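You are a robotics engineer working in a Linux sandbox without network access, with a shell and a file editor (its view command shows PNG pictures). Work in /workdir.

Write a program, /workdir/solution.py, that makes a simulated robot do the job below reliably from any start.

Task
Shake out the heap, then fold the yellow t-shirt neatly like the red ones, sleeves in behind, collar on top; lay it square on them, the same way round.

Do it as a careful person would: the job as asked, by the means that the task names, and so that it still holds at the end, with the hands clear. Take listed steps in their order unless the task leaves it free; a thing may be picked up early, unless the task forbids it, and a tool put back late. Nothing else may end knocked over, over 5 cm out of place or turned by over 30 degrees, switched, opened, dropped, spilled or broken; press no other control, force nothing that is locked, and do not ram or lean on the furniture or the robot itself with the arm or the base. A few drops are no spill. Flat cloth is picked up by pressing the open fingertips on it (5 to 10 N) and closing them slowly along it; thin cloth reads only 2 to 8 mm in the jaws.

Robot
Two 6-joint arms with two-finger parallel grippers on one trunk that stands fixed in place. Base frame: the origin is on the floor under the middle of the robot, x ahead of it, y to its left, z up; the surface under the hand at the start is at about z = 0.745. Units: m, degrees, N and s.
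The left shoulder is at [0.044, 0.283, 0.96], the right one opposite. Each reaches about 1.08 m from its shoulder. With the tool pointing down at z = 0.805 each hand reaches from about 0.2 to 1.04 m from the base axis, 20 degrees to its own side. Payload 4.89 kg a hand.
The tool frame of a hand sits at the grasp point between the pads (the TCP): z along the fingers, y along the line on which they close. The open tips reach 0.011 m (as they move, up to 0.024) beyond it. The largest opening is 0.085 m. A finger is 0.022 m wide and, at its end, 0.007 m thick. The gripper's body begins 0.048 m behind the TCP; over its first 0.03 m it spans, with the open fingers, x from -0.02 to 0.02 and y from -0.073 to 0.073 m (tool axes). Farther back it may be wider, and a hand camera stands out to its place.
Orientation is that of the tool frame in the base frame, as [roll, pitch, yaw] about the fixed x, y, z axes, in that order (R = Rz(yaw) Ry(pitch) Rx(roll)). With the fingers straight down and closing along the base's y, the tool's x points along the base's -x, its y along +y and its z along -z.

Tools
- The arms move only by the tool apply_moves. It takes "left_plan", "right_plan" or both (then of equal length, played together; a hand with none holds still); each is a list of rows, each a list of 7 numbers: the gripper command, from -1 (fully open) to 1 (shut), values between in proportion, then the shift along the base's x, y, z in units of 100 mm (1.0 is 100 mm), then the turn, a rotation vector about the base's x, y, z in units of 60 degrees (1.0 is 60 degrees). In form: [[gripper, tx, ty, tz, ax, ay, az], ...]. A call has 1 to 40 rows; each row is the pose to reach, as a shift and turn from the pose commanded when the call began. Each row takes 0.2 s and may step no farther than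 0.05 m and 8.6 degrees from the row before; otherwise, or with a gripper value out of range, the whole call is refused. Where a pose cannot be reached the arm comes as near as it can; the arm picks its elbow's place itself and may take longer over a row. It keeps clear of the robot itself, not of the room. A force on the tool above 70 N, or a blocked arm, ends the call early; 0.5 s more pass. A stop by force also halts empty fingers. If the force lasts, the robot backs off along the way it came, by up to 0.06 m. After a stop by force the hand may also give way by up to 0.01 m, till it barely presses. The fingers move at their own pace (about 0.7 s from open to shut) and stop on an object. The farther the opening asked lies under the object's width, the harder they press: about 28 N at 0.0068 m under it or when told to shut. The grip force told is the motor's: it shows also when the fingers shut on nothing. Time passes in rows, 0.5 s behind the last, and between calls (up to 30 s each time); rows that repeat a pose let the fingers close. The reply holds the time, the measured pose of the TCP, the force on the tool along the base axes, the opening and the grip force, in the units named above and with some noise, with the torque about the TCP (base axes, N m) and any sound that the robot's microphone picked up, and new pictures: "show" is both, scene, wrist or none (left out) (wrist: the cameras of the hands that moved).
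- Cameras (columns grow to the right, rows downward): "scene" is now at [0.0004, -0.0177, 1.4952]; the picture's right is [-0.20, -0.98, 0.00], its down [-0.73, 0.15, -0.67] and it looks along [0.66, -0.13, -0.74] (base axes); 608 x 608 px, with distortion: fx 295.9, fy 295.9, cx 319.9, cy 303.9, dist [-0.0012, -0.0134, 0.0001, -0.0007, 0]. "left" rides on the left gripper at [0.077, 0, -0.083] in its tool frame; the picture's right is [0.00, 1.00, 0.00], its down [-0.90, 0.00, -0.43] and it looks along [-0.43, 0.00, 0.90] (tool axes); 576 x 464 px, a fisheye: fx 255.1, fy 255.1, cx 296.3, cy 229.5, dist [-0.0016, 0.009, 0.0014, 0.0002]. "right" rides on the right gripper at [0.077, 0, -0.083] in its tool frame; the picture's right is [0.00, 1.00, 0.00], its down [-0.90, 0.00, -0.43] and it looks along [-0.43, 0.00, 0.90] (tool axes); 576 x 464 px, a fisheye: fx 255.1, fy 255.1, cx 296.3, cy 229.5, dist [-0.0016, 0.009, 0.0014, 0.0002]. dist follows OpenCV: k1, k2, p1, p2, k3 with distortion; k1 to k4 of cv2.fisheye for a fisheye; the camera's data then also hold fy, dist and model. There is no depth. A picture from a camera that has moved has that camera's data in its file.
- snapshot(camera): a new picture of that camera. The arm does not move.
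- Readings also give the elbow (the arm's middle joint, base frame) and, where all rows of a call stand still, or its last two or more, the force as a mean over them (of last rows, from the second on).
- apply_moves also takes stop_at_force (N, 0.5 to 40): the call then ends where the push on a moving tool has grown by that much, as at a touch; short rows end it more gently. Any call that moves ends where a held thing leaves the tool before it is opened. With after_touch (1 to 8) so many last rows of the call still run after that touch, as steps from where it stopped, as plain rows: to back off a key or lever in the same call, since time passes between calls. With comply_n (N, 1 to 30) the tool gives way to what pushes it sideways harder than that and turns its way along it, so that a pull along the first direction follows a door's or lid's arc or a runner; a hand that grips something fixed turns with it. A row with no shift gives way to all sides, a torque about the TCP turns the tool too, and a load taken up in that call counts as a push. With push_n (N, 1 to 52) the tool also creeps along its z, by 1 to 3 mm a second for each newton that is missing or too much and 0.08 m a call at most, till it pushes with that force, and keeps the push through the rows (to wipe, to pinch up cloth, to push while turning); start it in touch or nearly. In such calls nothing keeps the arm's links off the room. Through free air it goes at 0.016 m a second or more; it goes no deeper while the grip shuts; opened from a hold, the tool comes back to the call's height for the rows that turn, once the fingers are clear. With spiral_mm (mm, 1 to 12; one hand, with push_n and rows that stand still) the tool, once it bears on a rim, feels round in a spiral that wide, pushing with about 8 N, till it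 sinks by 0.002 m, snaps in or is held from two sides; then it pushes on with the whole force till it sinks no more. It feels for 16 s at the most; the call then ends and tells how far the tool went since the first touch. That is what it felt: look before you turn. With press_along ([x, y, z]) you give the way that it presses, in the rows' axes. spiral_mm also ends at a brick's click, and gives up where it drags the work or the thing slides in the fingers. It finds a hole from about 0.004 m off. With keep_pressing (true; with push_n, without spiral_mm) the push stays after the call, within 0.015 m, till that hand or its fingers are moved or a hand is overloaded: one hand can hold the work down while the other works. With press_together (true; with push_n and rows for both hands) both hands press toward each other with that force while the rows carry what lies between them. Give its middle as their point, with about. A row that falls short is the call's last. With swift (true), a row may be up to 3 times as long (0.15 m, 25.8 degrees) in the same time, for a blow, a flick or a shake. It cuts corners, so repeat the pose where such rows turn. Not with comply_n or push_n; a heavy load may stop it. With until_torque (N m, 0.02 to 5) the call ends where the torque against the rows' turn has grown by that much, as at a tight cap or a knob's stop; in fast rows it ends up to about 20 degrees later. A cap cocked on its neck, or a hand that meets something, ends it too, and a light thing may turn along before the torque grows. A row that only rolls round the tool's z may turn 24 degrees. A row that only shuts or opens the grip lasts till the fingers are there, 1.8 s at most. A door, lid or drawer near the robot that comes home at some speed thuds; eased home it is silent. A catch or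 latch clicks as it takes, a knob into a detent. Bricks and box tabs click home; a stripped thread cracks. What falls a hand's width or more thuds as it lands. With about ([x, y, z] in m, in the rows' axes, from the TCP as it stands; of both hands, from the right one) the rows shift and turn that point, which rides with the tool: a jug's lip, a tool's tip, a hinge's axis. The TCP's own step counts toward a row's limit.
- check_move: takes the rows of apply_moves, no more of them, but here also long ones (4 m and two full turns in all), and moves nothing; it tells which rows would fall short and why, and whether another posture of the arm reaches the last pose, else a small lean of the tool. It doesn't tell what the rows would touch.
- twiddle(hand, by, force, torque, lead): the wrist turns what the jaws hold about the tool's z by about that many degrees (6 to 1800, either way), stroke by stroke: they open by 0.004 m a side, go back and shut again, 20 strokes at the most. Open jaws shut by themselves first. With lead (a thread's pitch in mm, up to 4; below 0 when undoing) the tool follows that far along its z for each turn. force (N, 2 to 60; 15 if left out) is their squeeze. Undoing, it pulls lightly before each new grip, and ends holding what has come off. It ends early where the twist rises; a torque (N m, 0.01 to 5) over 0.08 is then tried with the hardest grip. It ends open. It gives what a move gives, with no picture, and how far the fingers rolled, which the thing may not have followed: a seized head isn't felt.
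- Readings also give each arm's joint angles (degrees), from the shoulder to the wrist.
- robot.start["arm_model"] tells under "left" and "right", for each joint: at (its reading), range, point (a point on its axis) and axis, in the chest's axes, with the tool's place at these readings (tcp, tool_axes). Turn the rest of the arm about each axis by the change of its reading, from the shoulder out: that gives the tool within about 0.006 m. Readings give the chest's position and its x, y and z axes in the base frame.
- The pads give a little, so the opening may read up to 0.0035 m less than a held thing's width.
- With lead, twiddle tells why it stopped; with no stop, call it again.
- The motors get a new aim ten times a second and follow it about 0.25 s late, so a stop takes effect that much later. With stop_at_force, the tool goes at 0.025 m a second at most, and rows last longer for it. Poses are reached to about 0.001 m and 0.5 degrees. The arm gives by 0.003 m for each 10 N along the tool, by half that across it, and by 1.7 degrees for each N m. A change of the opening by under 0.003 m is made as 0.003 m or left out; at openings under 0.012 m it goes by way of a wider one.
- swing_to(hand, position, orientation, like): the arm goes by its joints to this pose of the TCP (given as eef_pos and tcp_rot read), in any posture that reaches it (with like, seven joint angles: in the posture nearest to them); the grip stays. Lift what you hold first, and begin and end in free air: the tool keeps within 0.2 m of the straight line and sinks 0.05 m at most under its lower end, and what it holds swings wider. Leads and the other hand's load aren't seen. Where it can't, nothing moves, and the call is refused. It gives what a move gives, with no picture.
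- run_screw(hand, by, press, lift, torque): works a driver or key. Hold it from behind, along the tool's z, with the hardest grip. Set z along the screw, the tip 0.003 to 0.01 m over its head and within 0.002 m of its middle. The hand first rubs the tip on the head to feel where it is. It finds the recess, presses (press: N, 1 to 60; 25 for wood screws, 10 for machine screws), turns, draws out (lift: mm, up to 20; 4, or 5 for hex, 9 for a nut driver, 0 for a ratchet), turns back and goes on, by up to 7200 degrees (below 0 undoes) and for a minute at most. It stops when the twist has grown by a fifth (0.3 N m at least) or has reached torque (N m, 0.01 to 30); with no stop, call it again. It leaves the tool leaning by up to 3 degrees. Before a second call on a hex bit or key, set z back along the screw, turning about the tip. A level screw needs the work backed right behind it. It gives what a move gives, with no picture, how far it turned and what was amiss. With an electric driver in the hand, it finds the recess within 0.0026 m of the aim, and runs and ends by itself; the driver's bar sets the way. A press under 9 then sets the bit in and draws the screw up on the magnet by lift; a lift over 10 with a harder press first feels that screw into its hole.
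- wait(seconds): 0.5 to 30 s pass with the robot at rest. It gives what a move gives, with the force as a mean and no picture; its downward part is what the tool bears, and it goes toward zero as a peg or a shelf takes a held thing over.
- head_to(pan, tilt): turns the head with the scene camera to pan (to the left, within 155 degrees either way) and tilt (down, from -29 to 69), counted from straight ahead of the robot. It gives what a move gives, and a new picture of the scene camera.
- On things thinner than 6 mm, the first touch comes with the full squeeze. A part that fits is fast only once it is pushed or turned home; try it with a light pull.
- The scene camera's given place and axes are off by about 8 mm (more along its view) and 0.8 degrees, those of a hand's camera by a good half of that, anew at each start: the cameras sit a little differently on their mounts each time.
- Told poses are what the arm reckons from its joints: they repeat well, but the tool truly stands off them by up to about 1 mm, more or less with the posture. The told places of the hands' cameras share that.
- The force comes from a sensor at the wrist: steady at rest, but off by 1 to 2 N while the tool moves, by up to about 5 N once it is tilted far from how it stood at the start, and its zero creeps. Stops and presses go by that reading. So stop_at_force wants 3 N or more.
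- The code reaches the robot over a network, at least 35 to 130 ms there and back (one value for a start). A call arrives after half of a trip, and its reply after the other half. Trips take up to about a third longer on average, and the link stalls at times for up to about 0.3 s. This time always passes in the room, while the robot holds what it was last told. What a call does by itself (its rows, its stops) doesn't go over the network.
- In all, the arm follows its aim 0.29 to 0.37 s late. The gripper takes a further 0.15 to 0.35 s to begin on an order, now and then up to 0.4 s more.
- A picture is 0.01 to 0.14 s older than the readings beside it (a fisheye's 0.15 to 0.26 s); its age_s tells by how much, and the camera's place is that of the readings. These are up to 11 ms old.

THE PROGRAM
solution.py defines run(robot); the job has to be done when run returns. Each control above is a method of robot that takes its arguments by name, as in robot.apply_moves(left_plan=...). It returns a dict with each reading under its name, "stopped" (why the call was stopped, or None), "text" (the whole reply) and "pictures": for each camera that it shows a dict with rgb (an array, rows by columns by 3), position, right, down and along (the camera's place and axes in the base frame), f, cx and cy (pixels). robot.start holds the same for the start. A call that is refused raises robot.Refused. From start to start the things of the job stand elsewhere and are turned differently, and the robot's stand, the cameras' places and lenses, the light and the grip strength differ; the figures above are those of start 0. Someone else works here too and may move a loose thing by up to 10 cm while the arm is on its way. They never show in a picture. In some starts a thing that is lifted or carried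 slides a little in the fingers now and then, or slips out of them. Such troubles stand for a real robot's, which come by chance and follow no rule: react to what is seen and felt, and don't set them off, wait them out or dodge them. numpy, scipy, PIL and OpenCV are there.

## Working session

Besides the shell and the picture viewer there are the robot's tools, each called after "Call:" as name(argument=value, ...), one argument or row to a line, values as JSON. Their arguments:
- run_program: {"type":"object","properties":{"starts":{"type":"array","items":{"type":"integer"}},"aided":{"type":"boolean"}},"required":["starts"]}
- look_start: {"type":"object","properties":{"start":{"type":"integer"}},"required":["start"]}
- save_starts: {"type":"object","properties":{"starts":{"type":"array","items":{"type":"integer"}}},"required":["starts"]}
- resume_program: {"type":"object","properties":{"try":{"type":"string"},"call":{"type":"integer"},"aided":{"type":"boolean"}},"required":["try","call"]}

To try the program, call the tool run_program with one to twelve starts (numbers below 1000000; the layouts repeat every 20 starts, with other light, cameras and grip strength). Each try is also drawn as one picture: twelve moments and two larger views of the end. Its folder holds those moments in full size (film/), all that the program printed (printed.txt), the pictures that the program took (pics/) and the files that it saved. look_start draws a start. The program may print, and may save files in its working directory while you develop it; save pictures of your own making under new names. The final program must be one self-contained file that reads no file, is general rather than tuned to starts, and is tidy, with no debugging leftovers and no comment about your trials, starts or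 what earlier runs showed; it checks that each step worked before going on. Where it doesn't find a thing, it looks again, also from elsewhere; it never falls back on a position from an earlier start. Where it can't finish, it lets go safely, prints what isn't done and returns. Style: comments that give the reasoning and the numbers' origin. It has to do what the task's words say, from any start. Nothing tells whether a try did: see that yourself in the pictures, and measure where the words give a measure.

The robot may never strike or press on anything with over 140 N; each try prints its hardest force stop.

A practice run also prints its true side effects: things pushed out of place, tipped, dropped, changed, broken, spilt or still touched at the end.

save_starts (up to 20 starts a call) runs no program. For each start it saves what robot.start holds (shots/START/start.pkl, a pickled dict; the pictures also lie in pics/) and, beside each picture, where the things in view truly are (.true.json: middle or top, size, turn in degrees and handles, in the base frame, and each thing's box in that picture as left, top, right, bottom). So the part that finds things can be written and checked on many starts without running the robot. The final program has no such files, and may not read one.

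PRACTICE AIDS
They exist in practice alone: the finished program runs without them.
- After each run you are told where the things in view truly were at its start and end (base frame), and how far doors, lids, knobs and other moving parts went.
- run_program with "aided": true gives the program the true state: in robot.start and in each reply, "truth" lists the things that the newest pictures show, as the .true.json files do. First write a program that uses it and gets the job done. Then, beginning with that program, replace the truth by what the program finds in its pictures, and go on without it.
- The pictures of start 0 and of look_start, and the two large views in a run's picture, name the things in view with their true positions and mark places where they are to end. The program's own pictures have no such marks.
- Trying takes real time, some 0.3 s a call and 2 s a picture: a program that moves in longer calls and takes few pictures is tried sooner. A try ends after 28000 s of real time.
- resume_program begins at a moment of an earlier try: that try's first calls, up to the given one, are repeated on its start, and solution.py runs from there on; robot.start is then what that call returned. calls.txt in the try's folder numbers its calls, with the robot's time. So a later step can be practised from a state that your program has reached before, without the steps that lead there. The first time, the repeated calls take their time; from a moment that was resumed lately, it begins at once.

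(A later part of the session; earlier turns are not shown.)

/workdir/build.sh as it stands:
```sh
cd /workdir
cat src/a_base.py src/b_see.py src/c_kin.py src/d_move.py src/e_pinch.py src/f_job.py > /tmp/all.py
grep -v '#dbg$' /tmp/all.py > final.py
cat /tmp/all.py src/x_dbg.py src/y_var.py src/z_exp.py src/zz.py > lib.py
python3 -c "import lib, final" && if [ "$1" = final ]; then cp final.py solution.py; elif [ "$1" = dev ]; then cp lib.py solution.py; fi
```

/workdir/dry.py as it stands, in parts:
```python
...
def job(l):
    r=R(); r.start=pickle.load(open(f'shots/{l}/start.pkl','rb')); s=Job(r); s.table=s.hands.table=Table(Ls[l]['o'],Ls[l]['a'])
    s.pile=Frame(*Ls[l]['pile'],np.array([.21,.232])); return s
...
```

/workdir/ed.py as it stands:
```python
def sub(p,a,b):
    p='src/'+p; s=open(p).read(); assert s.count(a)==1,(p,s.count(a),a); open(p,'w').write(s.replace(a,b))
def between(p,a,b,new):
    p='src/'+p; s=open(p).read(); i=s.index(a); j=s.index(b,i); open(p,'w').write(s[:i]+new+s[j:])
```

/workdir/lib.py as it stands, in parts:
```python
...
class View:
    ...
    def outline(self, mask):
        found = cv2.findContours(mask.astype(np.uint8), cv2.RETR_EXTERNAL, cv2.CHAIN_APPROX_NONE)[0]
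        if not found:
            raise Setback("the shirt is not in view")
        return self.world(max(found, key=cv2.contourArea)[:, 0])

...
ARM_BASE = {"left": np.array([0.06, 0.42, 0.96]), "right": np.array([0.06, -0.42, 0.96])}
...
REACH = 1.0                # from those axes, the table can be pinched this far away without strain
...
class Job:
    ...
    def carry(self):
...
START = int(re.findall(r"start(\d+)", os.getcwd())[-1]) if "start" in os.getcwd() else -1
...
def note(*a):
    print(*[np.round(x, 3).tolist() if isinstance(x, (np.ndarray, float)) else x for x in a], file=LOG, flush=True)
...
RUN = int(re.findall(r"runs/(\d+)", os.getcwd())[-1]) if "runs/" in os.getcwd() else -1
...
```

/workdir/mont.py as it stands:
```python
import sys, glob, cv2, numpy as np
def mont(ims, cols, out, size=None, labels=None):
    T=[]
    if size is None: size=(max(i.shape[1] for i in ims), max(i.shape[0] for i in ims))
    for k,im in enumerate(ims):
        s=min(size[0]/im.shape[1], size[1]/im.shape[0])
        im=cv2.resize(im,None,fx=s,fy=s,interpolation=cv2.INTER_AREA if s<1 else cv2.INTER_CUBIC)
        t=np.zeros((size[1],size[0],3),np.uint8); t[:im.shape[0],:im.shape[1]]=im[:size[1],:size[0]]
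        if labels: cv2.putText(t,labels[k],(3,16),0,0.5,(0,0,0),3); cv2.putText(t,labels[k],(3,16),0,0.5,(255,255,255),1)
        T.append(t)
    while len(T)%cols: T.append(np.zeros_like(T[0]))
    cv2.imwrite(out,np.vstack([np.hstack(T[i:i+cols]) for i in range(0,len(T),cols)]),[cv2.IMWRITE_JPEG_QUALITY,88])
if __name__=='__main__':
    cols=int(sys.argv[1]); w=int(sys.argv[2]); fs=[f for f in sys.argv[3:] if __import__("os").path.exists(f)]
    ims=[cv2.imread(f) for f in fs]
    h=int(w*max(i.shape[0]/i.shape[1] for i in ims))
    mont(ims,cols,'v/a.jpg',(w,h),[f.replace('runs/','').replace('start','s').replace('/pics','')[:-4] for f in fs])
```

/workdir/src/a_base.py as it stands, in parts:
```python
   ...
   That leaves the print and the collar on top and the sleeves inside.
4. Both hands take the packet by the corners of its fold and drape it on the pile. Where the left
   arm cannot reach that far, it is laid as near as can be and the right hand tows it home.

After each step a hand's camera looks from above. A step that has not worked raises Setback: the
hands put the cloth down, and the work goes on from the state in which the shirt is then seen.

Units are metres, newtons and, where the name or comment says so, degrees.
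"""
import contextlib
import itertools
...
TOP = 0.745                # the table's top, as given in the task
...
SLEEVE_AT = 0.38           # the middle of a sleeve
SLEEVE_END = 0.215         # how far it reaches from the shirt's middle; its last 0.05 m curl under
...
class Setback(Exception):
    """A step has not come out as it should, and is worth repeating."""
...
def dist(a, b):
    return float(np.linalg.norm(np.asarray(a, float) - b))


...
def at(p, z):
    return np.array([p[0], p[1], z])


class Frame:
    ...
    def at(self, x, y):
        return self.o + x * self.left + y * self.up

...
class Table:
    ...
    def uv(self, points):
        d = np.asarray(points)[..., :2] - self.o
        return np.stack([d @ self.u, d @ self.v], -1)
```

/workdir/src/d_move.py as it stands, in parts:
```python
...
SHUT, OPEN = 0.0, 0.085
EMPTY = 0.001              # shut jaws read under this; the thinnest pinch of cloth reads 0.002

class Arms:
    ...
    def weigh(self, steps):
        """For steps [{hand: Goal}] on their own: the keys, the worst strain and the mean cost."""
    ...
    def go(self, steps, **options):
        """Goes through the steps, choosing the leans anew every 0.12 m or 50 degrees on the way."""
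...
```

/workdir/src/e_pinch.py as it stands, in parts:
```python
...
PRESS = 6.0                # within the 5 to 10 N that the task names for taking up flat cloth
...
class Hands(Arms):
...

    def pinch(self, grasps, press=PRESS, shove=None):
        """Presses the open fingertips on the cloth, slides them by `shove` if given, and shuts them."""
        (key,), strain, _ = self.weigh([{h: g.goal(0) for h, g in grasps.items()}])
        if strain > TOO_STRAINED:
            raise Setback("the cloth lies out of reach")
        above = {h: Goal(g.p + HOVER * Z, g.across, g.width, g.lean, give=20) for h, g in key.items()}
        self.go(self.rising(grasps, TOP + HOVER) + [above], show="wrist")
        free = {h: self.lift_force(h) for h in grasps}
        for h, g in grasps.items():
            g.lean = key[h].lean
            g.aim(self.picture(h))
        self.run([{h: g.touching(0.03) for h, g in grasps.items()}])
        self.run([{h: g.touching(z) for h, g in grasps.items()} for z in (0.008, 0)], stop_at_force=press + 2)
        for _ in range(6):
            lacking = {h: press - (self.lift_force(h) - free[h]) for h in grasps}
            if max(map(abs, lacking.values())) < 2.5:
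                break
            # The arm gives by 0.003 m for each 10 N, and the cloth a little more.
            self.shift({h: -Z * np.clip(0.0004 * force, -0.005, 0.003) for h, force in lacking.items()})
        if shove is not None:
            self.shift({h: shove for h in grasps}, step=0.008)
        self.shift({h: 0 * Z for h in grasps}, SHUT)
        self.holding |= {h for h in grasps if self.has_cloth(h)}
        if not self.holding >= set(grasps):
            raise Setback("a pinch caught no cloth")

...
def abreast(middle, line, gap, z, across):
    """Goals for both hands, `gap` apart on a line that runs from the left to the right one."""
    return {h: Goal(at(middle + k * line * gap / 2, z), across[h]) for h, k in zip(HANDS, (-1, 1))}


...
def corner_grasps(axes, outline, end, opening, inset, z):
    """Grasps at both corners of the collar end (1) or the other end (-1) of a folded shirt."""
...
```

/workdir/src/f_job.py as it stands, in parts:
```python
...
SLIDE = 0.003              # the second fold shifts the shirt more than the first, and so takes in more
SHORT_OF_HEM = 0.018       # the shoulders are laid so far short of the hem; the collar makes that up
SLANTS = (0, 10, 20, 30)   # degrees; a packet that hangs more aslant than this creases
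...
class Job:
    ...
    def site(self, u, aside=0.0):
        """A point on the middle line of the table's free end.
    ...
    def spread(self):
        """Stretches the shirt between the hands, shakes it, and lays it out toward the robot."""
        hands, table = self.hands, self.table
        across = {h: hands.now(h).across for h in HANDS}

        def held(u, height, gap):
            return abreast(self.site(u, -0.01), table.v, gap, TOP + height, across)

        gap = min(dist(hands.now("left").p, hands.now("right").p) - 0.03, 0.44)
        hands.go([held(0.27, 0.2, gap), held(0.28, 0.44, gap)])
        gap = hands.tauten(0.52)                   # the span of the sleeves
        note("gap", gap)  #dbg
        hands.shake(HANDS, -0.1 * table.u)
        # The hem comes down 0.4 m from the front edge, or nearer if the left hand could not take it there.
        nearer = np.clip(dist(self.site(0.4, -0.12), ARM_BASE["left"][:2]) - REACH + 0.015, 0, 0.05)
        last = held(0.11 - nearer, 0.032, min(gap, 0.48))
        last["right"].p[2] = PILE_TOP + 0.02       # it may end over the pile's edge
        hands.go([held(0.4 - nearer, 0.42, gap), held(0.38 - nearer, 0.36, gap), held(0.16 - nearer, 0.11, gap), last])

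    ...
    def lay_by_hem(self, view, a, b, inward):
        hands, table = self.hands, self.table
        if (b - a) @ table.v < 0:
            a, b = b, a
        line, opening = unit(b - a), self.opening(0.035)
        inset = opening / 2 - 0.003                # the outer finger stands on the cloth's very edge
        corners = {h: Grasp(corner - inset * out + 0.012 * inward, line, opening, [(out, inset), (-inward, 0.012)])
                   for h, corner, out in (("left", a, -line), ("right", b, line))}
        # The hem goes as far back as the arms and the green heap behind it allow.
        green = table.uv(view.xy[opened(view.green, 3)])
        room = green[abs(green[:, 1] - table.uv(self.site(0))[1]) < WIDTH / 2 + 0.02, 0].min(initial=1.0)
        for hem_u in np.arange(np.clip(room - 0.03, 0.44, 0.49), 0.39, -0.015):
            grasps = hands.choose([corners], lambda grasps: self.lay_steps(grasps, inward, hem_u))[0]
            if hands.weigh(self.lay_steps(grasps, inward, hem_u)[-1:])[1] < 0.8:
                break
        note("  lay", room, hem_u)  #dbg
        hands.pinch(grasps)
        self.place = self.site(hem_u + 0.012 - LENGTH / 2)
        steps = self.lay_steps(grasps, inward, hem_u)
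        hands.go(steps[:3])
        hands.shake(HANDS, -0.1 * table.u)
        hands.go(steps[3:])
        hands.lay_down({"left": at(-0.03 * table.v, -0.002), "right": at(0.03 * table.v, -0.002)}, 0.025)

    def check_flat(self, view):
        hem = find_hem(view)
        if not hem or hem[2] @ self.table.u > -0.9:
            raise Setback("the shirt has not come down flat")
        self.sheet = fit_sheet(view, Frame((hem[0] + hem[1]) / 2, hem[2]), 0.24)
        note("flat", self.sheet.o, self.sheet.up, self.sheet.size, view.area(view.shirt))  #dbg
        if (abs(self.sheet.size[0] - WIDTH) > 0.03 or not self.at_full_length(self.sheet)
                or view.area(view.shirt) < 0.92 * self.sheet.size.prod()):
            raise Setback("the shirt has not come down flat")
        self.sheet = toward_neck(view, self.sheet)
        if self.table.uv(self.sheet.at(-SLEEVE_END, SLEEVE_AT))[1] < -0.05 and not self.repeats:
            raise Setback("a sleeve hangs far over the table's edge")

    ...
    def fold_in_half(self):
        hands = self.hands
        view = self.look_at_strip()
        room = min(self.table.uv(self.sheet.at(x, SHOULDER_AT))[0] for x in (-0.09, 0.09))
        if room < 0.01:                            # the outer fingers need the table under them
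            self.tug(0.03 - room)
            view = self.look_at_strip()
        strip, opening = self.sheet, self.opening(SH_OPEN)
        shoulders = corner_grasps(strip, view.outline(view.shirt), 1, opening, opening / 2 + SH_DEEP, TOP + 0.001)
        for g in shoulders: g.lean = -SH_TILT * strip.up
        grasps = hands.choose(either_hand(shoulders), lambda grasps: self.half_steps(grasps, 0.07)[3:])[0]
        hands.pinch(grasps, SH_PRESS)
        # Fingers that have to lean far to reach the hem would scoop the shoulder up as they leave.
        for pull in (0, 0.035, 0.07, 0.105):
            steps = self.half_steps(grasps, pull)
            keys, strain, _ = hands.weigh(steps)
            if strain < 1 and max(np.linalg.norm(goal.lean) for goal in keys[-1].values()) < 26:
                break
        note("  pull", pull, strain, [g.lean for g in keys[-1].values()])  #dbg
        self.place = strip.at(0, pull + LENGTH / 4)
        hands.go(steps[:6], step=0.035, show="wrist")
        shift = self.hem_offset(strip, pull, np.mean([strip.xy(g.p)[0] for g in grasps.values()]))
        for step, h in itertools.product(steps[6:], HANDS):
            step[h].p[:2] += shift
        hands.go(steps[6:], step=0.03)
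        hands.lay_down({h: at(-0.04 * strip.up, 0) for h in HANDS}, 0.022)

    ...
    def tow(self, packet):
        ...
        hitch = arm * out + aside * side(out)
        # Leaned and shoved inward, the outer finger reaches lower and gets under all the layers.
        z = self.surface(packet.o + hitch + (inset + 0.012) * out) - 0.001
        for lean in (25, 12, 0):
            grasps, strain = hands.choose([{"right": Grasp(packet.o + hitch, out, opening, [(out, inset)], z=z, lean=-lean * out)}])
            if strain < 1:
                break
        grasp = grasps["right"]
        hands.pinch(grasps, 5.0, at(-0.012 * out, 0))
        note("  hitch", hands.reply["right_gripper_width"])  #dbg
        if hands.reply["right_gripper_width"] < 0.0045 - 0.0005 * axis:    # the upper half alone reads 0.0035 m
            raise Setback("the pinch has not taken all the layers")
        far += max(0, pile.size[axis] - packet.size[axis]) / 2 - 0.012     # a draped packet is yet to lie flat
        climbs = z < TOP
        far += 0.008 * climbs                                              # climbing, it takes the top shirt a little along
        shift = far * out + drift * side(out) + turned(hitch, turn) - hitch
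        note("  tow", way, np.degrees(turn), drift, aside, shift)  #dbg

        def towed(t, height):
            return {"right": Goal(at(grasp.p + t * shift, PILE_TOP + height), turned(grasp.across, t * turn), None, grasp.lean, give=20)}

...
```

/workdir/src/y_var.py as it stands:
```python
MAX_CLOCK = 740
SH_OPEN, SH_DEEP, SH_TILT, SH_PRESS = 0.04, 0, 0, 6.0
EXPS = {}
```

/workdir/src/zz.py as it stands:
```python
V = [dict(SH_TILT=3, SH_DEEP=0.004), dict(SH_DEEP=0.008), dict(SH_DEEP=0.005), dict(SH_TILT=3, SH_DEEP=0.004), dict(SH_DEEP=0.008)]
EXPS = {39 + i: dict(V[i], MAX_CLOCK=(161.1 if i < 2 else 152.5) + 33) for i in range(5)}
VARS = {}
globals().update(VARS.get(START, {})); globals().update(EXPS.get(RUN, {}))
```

```bash
cd /workdir; for d in runs/039* runs/04[0-3]*; do echo == $d; grep -E "RESUME|SETBACK|packet" $d/log.txt | cut -c1-170;  grep -E "^   mv.*\], 0\.00?[0-9]*\) \('r'" $d/log.txt | grep -vE "0\.0[1-9][0-9]*\) \('r" | sed -E 's/RED.*//' | cut -c1-170; done; python3 - <<'EOF'
import cv2,glob
from mont import mont
ims=[];L=[]
for r in range(39,44):
    for f in sorted(glob.glob(f'runs/0{r}_start*/d*carry.png'))[:1]:
        im=cv2.imread(f); m=im.shape[0]; c=int(m*.27); ims.append(im[c:m-c,c:m-c]); L.append(f[5:])
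mont(ims,5,'v/a.jpg',(380,380),L)
EOF
```

```text
== runs/039_start79
RESUME /workdir/runs/034_start79/state_00161.1_fold_in_half.pkl {'SH_TILT': 3, 'SH_DEEP': 0.004, 'MAX_CLOCK': 194.1}
packet [0.811, -0.114] -10.688 [0.194, 0.228] out 0.002 fill 0.989 print [0.004, -0.054]
   mv6 t=176.1 r=65 1 ('l', [0.4754, -0.0535, 0.7731], [3, 0], [-0.6, 0.5, 9.6], 0.004) ('r', [0.4892, -0.1837, 0.7727], [3, 5], [0.0, 0.7, 7.8], 0.0043)  
   mv7 t=180.7 r=89 14 ('l', [0.821, -0.0492, 0.8791], [6, -6], [-0.6, -0.8, 0.2], 0.0036) ('r', [0.8256, -0.1804, 0.8761], [0, 0], [-0.7, 0.4, 0.8], 0.004)  
   mv8 t=182.5 r=98 4 ('l', [0.863, -0.0469, 0.7876], [11, -11], [-0.5, -1.2, 1.1], 0.0036) ('r', [0.8691, -0.1798, 0.7887], [0, 0], [-0.8, 0.5, 2.8], 0.004)  
== runs/040_start79
RESUME /workdir/runs/034_start79/state_00161.1_fold_in_half.pkl {'SH_DEEP': 0.008, 'MAX_CLOCK': 194.1}
packet [0.815, -0.113] -10.75 [0.192, 0.226] out 0.008 fill 0.993 print [0.003, -0.045]
   mv5 t=170.7 r=30 1 ('l', [0.4824, -0.0532, 0.7733], [0, 0], [-0.3, -1.4, 9.1], 0.0032) ('r', [0.4935, -0.1836, 0.7731], [0, 5], [1.7, 2.0, 8.7], 0.0032)  
   mv6 t=174.4 r=55 14 ('l', [0.8225, -0.049, 0.8785], [6, -6], [-1.2, -0.4, 0.6], 0.0032) ('r', [0.827, -0.1805, 0.8762], [0, 0], [-0.2, 0.7, 1.3], 0.0032)  
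   mv7 t=176.0 r=66 4 ('l', [0.8664, -0.0455, 0.7892], [11, -11], [-0.5, -0.4, 4.1], 0.0032) ('r', [0.8721, -0.1789, 0.7903], [0, 0], [-0.1, -0.3, 2.4], 0.0032)  
== runs/041_start61
RESUME /workdir/runs/034_start61/state_00152.5_fold_in_half.pkl {'SH_DEEP': 0.005, 'MAX_CLOCK': 185.5}
packet [0.84, 0.005] 18.391 [0.198, 0.244] out 0.006 fill 0.918 print [0.008, -0.054]
SETBACK carry Spoilt('the shirt is not folded neatly')
   mv6 t=168.4 r=622 1 ('l', [0.4816, 0.0653, 0.7729], [0, 0], [0.9, 0.2, 10.3], 0.0045) ('r', [0.5033, -0.0724, 0.7733], [0, 5], [0.6, 0.5, 8.7], 0.0029)   
   mv7 t=172.3 r=648 14 ('l', [0.8322, 0.0757, 0.8802], [0, 0], [0.2, 0.4, 0.2], 0.0032) ('r', [0.8375, -0.0654, 0.8762], [0, 8], [-0.7, 0.7, -0.5], 0.0029)   
   mv8 t=174.1 r=661 4 ('l', [0.8755, 0.0801, 0.7878], [8, 0], [0.3, -0.2, 2.1], 0.0032) ('r', [0.882, -0.061, 0.7894], [0, 8], [-0.8, 0.4, 1.7], 0.0029)   
== runs/042_start61
RESUME /workdir/runs/034_start61/state_00152.5_fold_in_half.pkl {'SH_TILT': 3, 'SH_DEEP': 0.004, 'MAX_CLOCK': 185.5}
packet [0.82, 0.008] 18.419 [0.2, 0.229] out 0.01 fill 0.97 print [0.003, -0.047]
   mv7 t=165.9 r=48 1 ('l', [0.481, 0.0654, 0.7728], [3, 0], [2.3, -0.5, 9.0], 0.0029) ('r', [0.5024, -0.0724, 0.7732], [3, 5], [1.2, 0.0, 11.5], 0.0038)   
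   mv8 t=169.7 r=71 14 ('l', [0.831, 0.075, 0.8804], [0, 0], [-0.9, 0.1, 0.4], 0.0026) ('r', [0.8351, -0.0642, 0.876], [6, 6], [0.0, 1.1, -0.2], 0.0038)   
   mv9 t=171.4 r=82 4 ('l', [0.8732, 0.0787, 0.7891], [8, 0], [-0.1, 0.0, 2.1], 0.0026) ('r', [0.8783, -0.0612, 0.7893], [6, 6], [-0.5, 0.3, 1.7], 0.0038)   
== runs/043_start61
RESUME /workdir/runs/034_start61/state_00152.5_fold_in_half.pkl {'SH_DEEP': 0.008, 'MAX_CLOCK': 185.5}
packet [0.82, 0.01] 16.799 [0.2, 0.23] out 0.002 fill 0.981 print [0.003, -0.049]
   mv7 t=169.7 r=68 1 ('l', [0.4868, 0.0655, 0.773], [0, 0], [1.1, 2.2, 9.7], 0.0045) ('r', [0.5063, -0.0723, 0.7733], [0, 5], [0.9, 0.0, 9.0], 0.0048)   
   mv8 t=173.5 r=96 14 ('l', [0.8315, 0.0756, 0.879], [0, 0], [-0.5, 0.1, 0.1], 0.0035) ('r', [0.8374, -0.0648, 0.8738], [0, 8], [-0.4, 0.3, 0.1], 0.0045)   
   mv9 t=175.3 r=110 4 ('l', [0.8751, 0.0814, 0.7882], [8, 0], [0.1, 0.1, 1.0], 0.0035) ('r', [0.8806, -0.0582, 0.7885], [6, 6], [0.2, 0.3, 2.7], 0.0045)   
```

View /workdir/v/a.jpg

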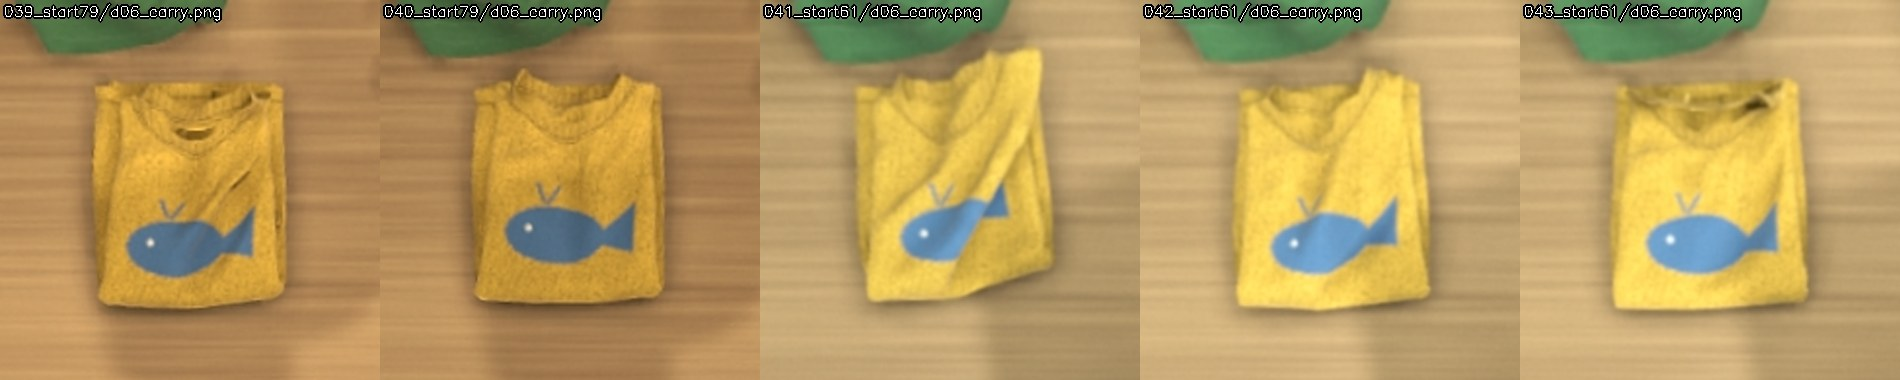

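```bash
cd /workdir; python3 - <<'EOF'
import cv2,glob
from mont import mont
ims=[];L=[]
for d in sorted(glob.glob('runs/03[234]_start*')):
    for f in sorted(glob.glob(d+'/d*carry.png'))[:1]:
        im=cv2.imread(f); m=im.shape[0]; c=int(m*.27); ims.append(im[c:m-c,c:m-c]); L.append(f[5:-10])
mont(ims,9,'v/a.jpg',(213,213),L)
EOF
```

```text
(no output)
```

View /workdir/v/a.jpg

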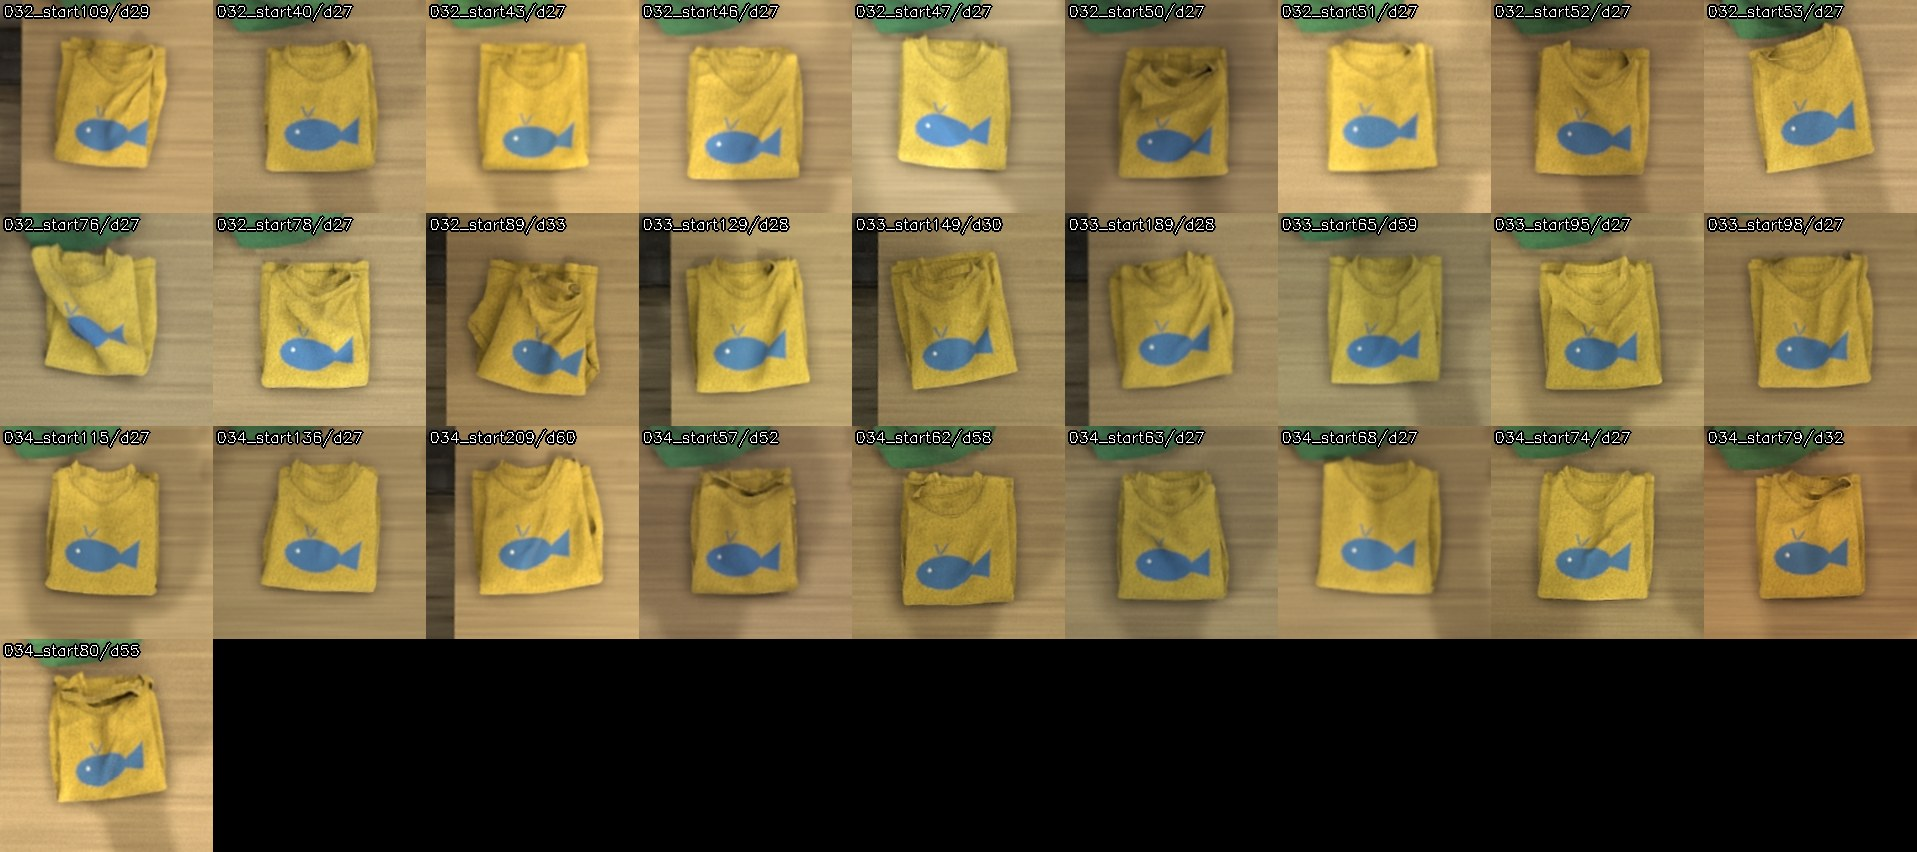

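```bash
cd /workdir; cat > thin.py <<'EOF'
import glob,re,collections,numpy as np
out=[]
for d in sorted(glob.glob('runs/0*_start*')):
    if not 26<=int(d[5:8])<=34: continue
    try: log=open(d+'/log.txt').read().split('\n')
    except: continue
    w={'l':1,'r':1}; cur={}; step=None
    for i,l in enumerate(log):
        if l.startswith('STEP'): step=l.split()[1]
        if not l.startswith('   mv'): continue
        for h,x in re.findall(r"\('([lr])', \[[^\]]*\], \[[^\]]*\], \[[^\]]*\], (0\.\d+)\)",l):
            x=float(x)
            if x<0.018 and w[h]>=0.018: cur[h]=[step,d[5:],h,x,x,False]; out.append(cur[h])
            elif x<0.018 and h in cur: cur[h][4]=min(cur[h][4],x)
            w[h]=x
for o in sorted(out,key=lambda o:o[3]):
    if o[3]<0.0024 or o[4]<=0.001: print(o[:5])
print(len(out))
EOF
python3 thin.py
```

```text
['shake_out', '033_start169', 'l', 0.0, 0.0]
['fold_in_half', '034_start61', 'l', 0.0, 0.0]
['fold_in_half', '034_start80', 'l', 0.0, 0.0]
['fold_left_side', '031_start36', 'r', 0.0003, 0.0003]
['fold_in_half', '034_start79', 'l', 0.0012, 0.0008]
['fold_right_side', '032_start78', 'l', 0.0015, 0.0015]
['fold_in_half', '034_start61', 'l', 0.0016, 0.0]
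['fold_in_half', '031_start21', 'l', 0.0019, 0.0019]
['shake_out', '030_start36', 'l', 0.002, 0.002]
['fold_right_side', '030_start69', 'r', 0.002, 0.002]
['lay_flat', '031_start25', 'l', 0.002, 0.002]
['fold_right_side', '031_start36', 'l', 0.002, 0.002]
['fold_in_half', '031_start69', 'l', 0.002, 0.002]
['fold_right_side', '033_start116', 'l', 0.002, 0.002]
['fold_right_side', '033_start116', 'l', 0.002, 0.002]
['lay_flat', '033_start169', 'l', 0.002, 0.002]
['lay_flat', '034_start115', 'r', 0.002, 0.002]
['lay_flat', '034_start74', 'r', 0.002, 0.002]
['shake_out', '034_start74', 'l', 0.002, 0.002]
['fold_in_half', '031_start38', 'l', 0.0021, 0.0021]
['lay_flat', '033_start96', 'l', 0.0021, 0.0021]
['fold_right_side', '033_start96', 'l', 0.0021, 0.0021]
['fold_in_half', '034_start209', 'l', 0.0021, 0.0021]
['lay_flat', '029_start23', 'r', 0.0023, 0.0023]
['lay_flat', '030_start35', 'l', 0.0023, 0.0023]
['lay_flat', '030_start36', 'l', 0.0023, 0.002]
['shake_out', '033_start116', 'l', 0.0023, 0.0023]
['lay_flat', '033_start59', 'l', 0.0023, 0.0023]
['lay_flat', '033_start65', 'r', 0.0023, 0.0023]
['fold_right_side', '033_start65', 'r', 0.0023, 0.0023]
['fold_right_side', '034_start209', 'r', 0.0023, 0.0023]
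['shake_out', '034_start209', 'l', 0.0023, 0.0023]
['fold_left_side', '034_start63', 'r', 0.0023, 0.0023]
['lay_flat', '034_start68', 'l', 0.0023, 0.0023]
['fold_left_side', '034_start68', 'r', 0.0023, 0.0023]
['shake_out', '034_start68', 'r', 0.0023, 0.0023]
['lay_flat', '034_start68', 'l', 0.0023, 0.0023]
['shake_out', '034_start136', 'r', 0.0061, 0.0]
['shake_out', '034_start64', 'l', 0.0067, 0.0]
['lay_flat', '034_start63', 'l', 0.0072, 0.0]
1246
```

```bash
cd /workdir; python3 - <<'EOF'
from ed import *
sub('f_job.py',"""        strip, opening = self.sheet, self.opening(SH_OPEN)
        shoulders = corner_grasps(strip, view.outline(view.shirt), 1, opening, opening / 2 + SH_DEEP, TOP + 0.001)
        for g in shoulders: g.lean = -SH_TILT * strip.up
""","""        # The outer finger stands on the cloth with its whole thickness, or the side flap could slip under it.
        strip, opening = self.sheet, self.opening(0.04)
        shoulders = corner_grasps(strip, view.outline(view.shirt), 1, opening, opening / 2 + 0.007, TOP + 0.001)
""")
sub('f_job.py',"hands.pinch(grasps, SH_PRESS)","hands.pinch(grasps)")
sub('f_job.py',"""SHORT_OF_HEM = 0.018       # the shoulders are laid so far short of the hem; the collar makes that up""",
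"""SHORT_OF_HEM = 0.022       # the shoulders' pinches end so far short of the hem; the collar makes that up""")
between('f_job.py',"        hands.pinch(grasps, 5.0, at(-0.012 * out, 0))","        far += max(0, pile.size",
"""        hands.pinch(grasps, 5.0, at(-0.012 * out, 0), 0.0045 - 0.0005 * axis)     # the upper half alone reads 0.0035 m
        note("  hitch", hands.reply["right_gripper_width"])  #dbg
""")
sub('e_pinch.py','''    def pinch(self, grasps, press=PRESS, shove=None):
        """Presses the open fingertips on the cloth, slides them by `shove` if given, and shuts them."""''',
'''    def pinch(self, grasps, press=PRESS, shove=None, least=0.0018):
        """Presses the open fingertips on the cloth, slides them by `shove` if given, and shuts them.

        Jaws that then read under `least` (two layers read 0.002 m) have too little to lift it by.
        """''')
sub('e_pinch.py','''        if not self.holding >= set(grasps):
            raise Setback("a pinch caught no cloth")''','''        if min(self.reply[h + "_gripper_width"] for h in grasps) < least:
            raise Setback("a pinch caught too little cloth")''')
sub('d_move.py',"EMPTY = 0.001              # shut jaws read under this; the thinnest pinch of cloth reads 0.002","EMPTY = 0.001              # jaws that are shut on nothing read under this")
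sub('f_job.py',"""        hands.go([held(0.27, 0.2, gap), held(0.28, 0.44, gap)])""","""        hands.go([held(0.27, 0.2, gap), held(0.28, 0.44, gap)])        # by both sleeves it hangs 0.41 m long""")
sub('f_job.py',"""        if self.table.uv(self.sheet.at(-SLEEVE_END, SLEEVE_AT))[1] < -0.05 and not self.repeats:
""","""        # Such a sleeve can still be folded in, only less well; so it is worth one more laying at the most.
        if self.table.uv(self.sheet.at(-SLEEVE_END, SLEEVE_AT))[1] < -0.05 and not self.repeats:
""")
between('a_base.py',"4. Both hands take","Units are",
"""4. Both hands take the packet by the corners of its fold and drape it on the pile. Where the left
   arm cannot reach that far, it is laid as near as can be and the right hand swings or tows it
   home. Last, that hand pats it flat and looks whether it lies square.

After each step a hand's camera looks from above. A step that has not worked raises Setback: the
hands put the cloth down, and the step is repeated from the state in which the shirt is then seen.
If the shirt lies so that this cannot help, it is shaken out anew.

""")
open('src/y_var.py','w').write("MAX_CLOCK = 740\nEXPS = {}\n")
open('src/zz.py','w').write("VARS = {}\nglobals().update(VARS.get(START, {})); globals().update(EXPS.get(RUN, {}))\n")
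EOF
sh build.sh dev; cat > dry2.py <<'EOF'
from dry import *
def one(l):
    s=job(l); T=s.table; H=s.hands
    nearer = np.clip(dist(s.site(0.4, -0.12), ARM_BASE["left"][:2]) - REACH + 0.015, 0, 0.05)
    out=[l,round(nearer,3)]
    for k in (1,-1):
      for gap in (0.44,0.52):
        held=lambda u,h: abreast(s.site(u,-0.01),T.v,gap,TOP+h,{'left':k*T.u,'right':T.v})
        out.append([round(H.weigh([held(*q)])[1],1) for q in ((.28,.40),(.28,.44),(.4-nearer,.42),(.38-nearer,.36))])
    return out
for l in sorted(Ls): print(*[np.array(x).tolist() for x in one(l)])
EOF
python3 dry2.py
```

```text
0 0.0 [0.2, 0.2, 0.2, 0.1] [0.1, 0.1, 0.1, 0.2] [0.2, 0.2, 0.2, 0.1] [0.1, 0.1, 0.1, 0.2]
1 0.0 [0.3, 0.1, 0.6, 0.6] [0.2, 0.2, 0.5, 0.4] [0.3, 0.1, 0.6, 0.6] [0.2, 0.2, 0.5, 0.4]
2 0.0 [0.1, 0.1, 0.2, 0.1] [0.2, 0.2, 0.2, 0.1] [0.1, 0.1, 0.2, 0.1] [0.2, 0.2, 0.2, 0.1]
3 0.0 [0.2, 0.2, 0.1, 0.1] [0.1, 0.1, 0.3, 0.2] [0.2, 0.2, 0.1, 0.1] [0.1, 0.1, 0.3, 0.2]
4 0.0 [0.1, 0.1, 0.3, 0.2] [0.2, 0.2, 0.2, 0.1] [0.1, 0.1, 0.3, 0.2] [0.2, 0.2, 0.2, 0.1]
5 0.0 [0.1, 0.1, 0.2, 0.2] [0.2, 0.2, 0.2, 0.1] [0.1, 0.1, 0.2, 0.2] [0.2, 0.2, 0.2, 0.1]
6 0.0 [0.2, 0.2, 0.4, 0.1] [0.1, 0.1, 0.3, 0.2] [0.2, 0.2, 0.4, 0.1] [0.1, 0.1, 0.3, 0.2]
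7 0.0 [0.2, 0.2, 0.2, 0.1] [0.1, 0.1, 0.1, 0.2] [0.2, 0.2, 0.2, 0.1] [0.1, 0.1, 0.1, 0.2]
8 0.0 [0.2, 0.2, 0.1, 0.1] [0.1, 0.1, 0.3, 0.2] [0.2, 0.2, 0.1, 0.1] [0.1, 0.1, 0.3, 0.2]
9 0.05 [0.1, 0.1, 0.2, 0.2] [0.1, 0.1, 0.2, 0.1] [0.1, 0.1, 0.2, 0.2] [0.1, 0.1, 0.2, 0.1]
10 0.0 [0.1, 0.1, 0.3, 0.2] [0.1, 0.1, 0.3, 0.1] [0.1, 0.1, 0.3, 0.2] [0.1, 0.1, 0.3, 0.1]
11 0.0 [0.2, 0.2, 0.4, 0.3] [0.1, 0.1, 0.3, 0.2] [0.2, 0.2, 0.4, 0.3] [0.1, 0.1, 0.3, 0.2]
12 0.0 [0.1, 0.1, 0.1, 0.1] [0.0, 0.0, 0.2, 0.2] [0.1, 0.1, 0.1, 0.1] [0.0, 0.0, 0.2, 0.2]
13 0.0 [0.1, 0.1, 0.1, 0.1] [0.1, 0.1, 0.2, 0.2] [0.1, 0.1, 0.1, 0.1] [0.1, 0.1, 0.2, 0.2]
14 0.0 [0.2, 0.1, 0.4, 0.2] [0.1, 0.1, 0.4, 0.5] [0.2, 0.1, 0.4, 0.2] [0.1, 0.1, 0.4, 0.5]
15 0.0 [0.2, 0.2, 0.7, 0.1] [0.1, 0.1, 0.5, 0.3] [0.2, 0.2, 0.7, 0.1] [0.1, 0.1, 0.5, 0.3]
16 0.0 [0.0, 0.1, 0.2, 0.2] [0.0, 0.1, 0.2, 0.1] [0.3, 0.3, 0.3, 0.4] [0.2, 0.2, 0.2, 0.3]
17 0.0 [0.1, 0.1, 0.3, 0.2] [0.2, 0.2, 0.3, 0.1] [0.1, 0.1, 0.3, 0.2] [0.2, 0.2, 0.3, 0.1]
18 0.0 [0.0, 0.1, 0.2, 0.1] [0.0, 0.1, 0.2, 0.1] [0.3, 0.3, 0.3, 0.4] [0.2, 0.2, 0.2, 0.3]
19 0.0 [0.1, 0.1, 0.7, 0.2] [0.1, 0.1, 0.8, 0.1] [0.1, 0.1, 0.7, 0.2] [0.1, 0.1, 0.8, 0.1]
```

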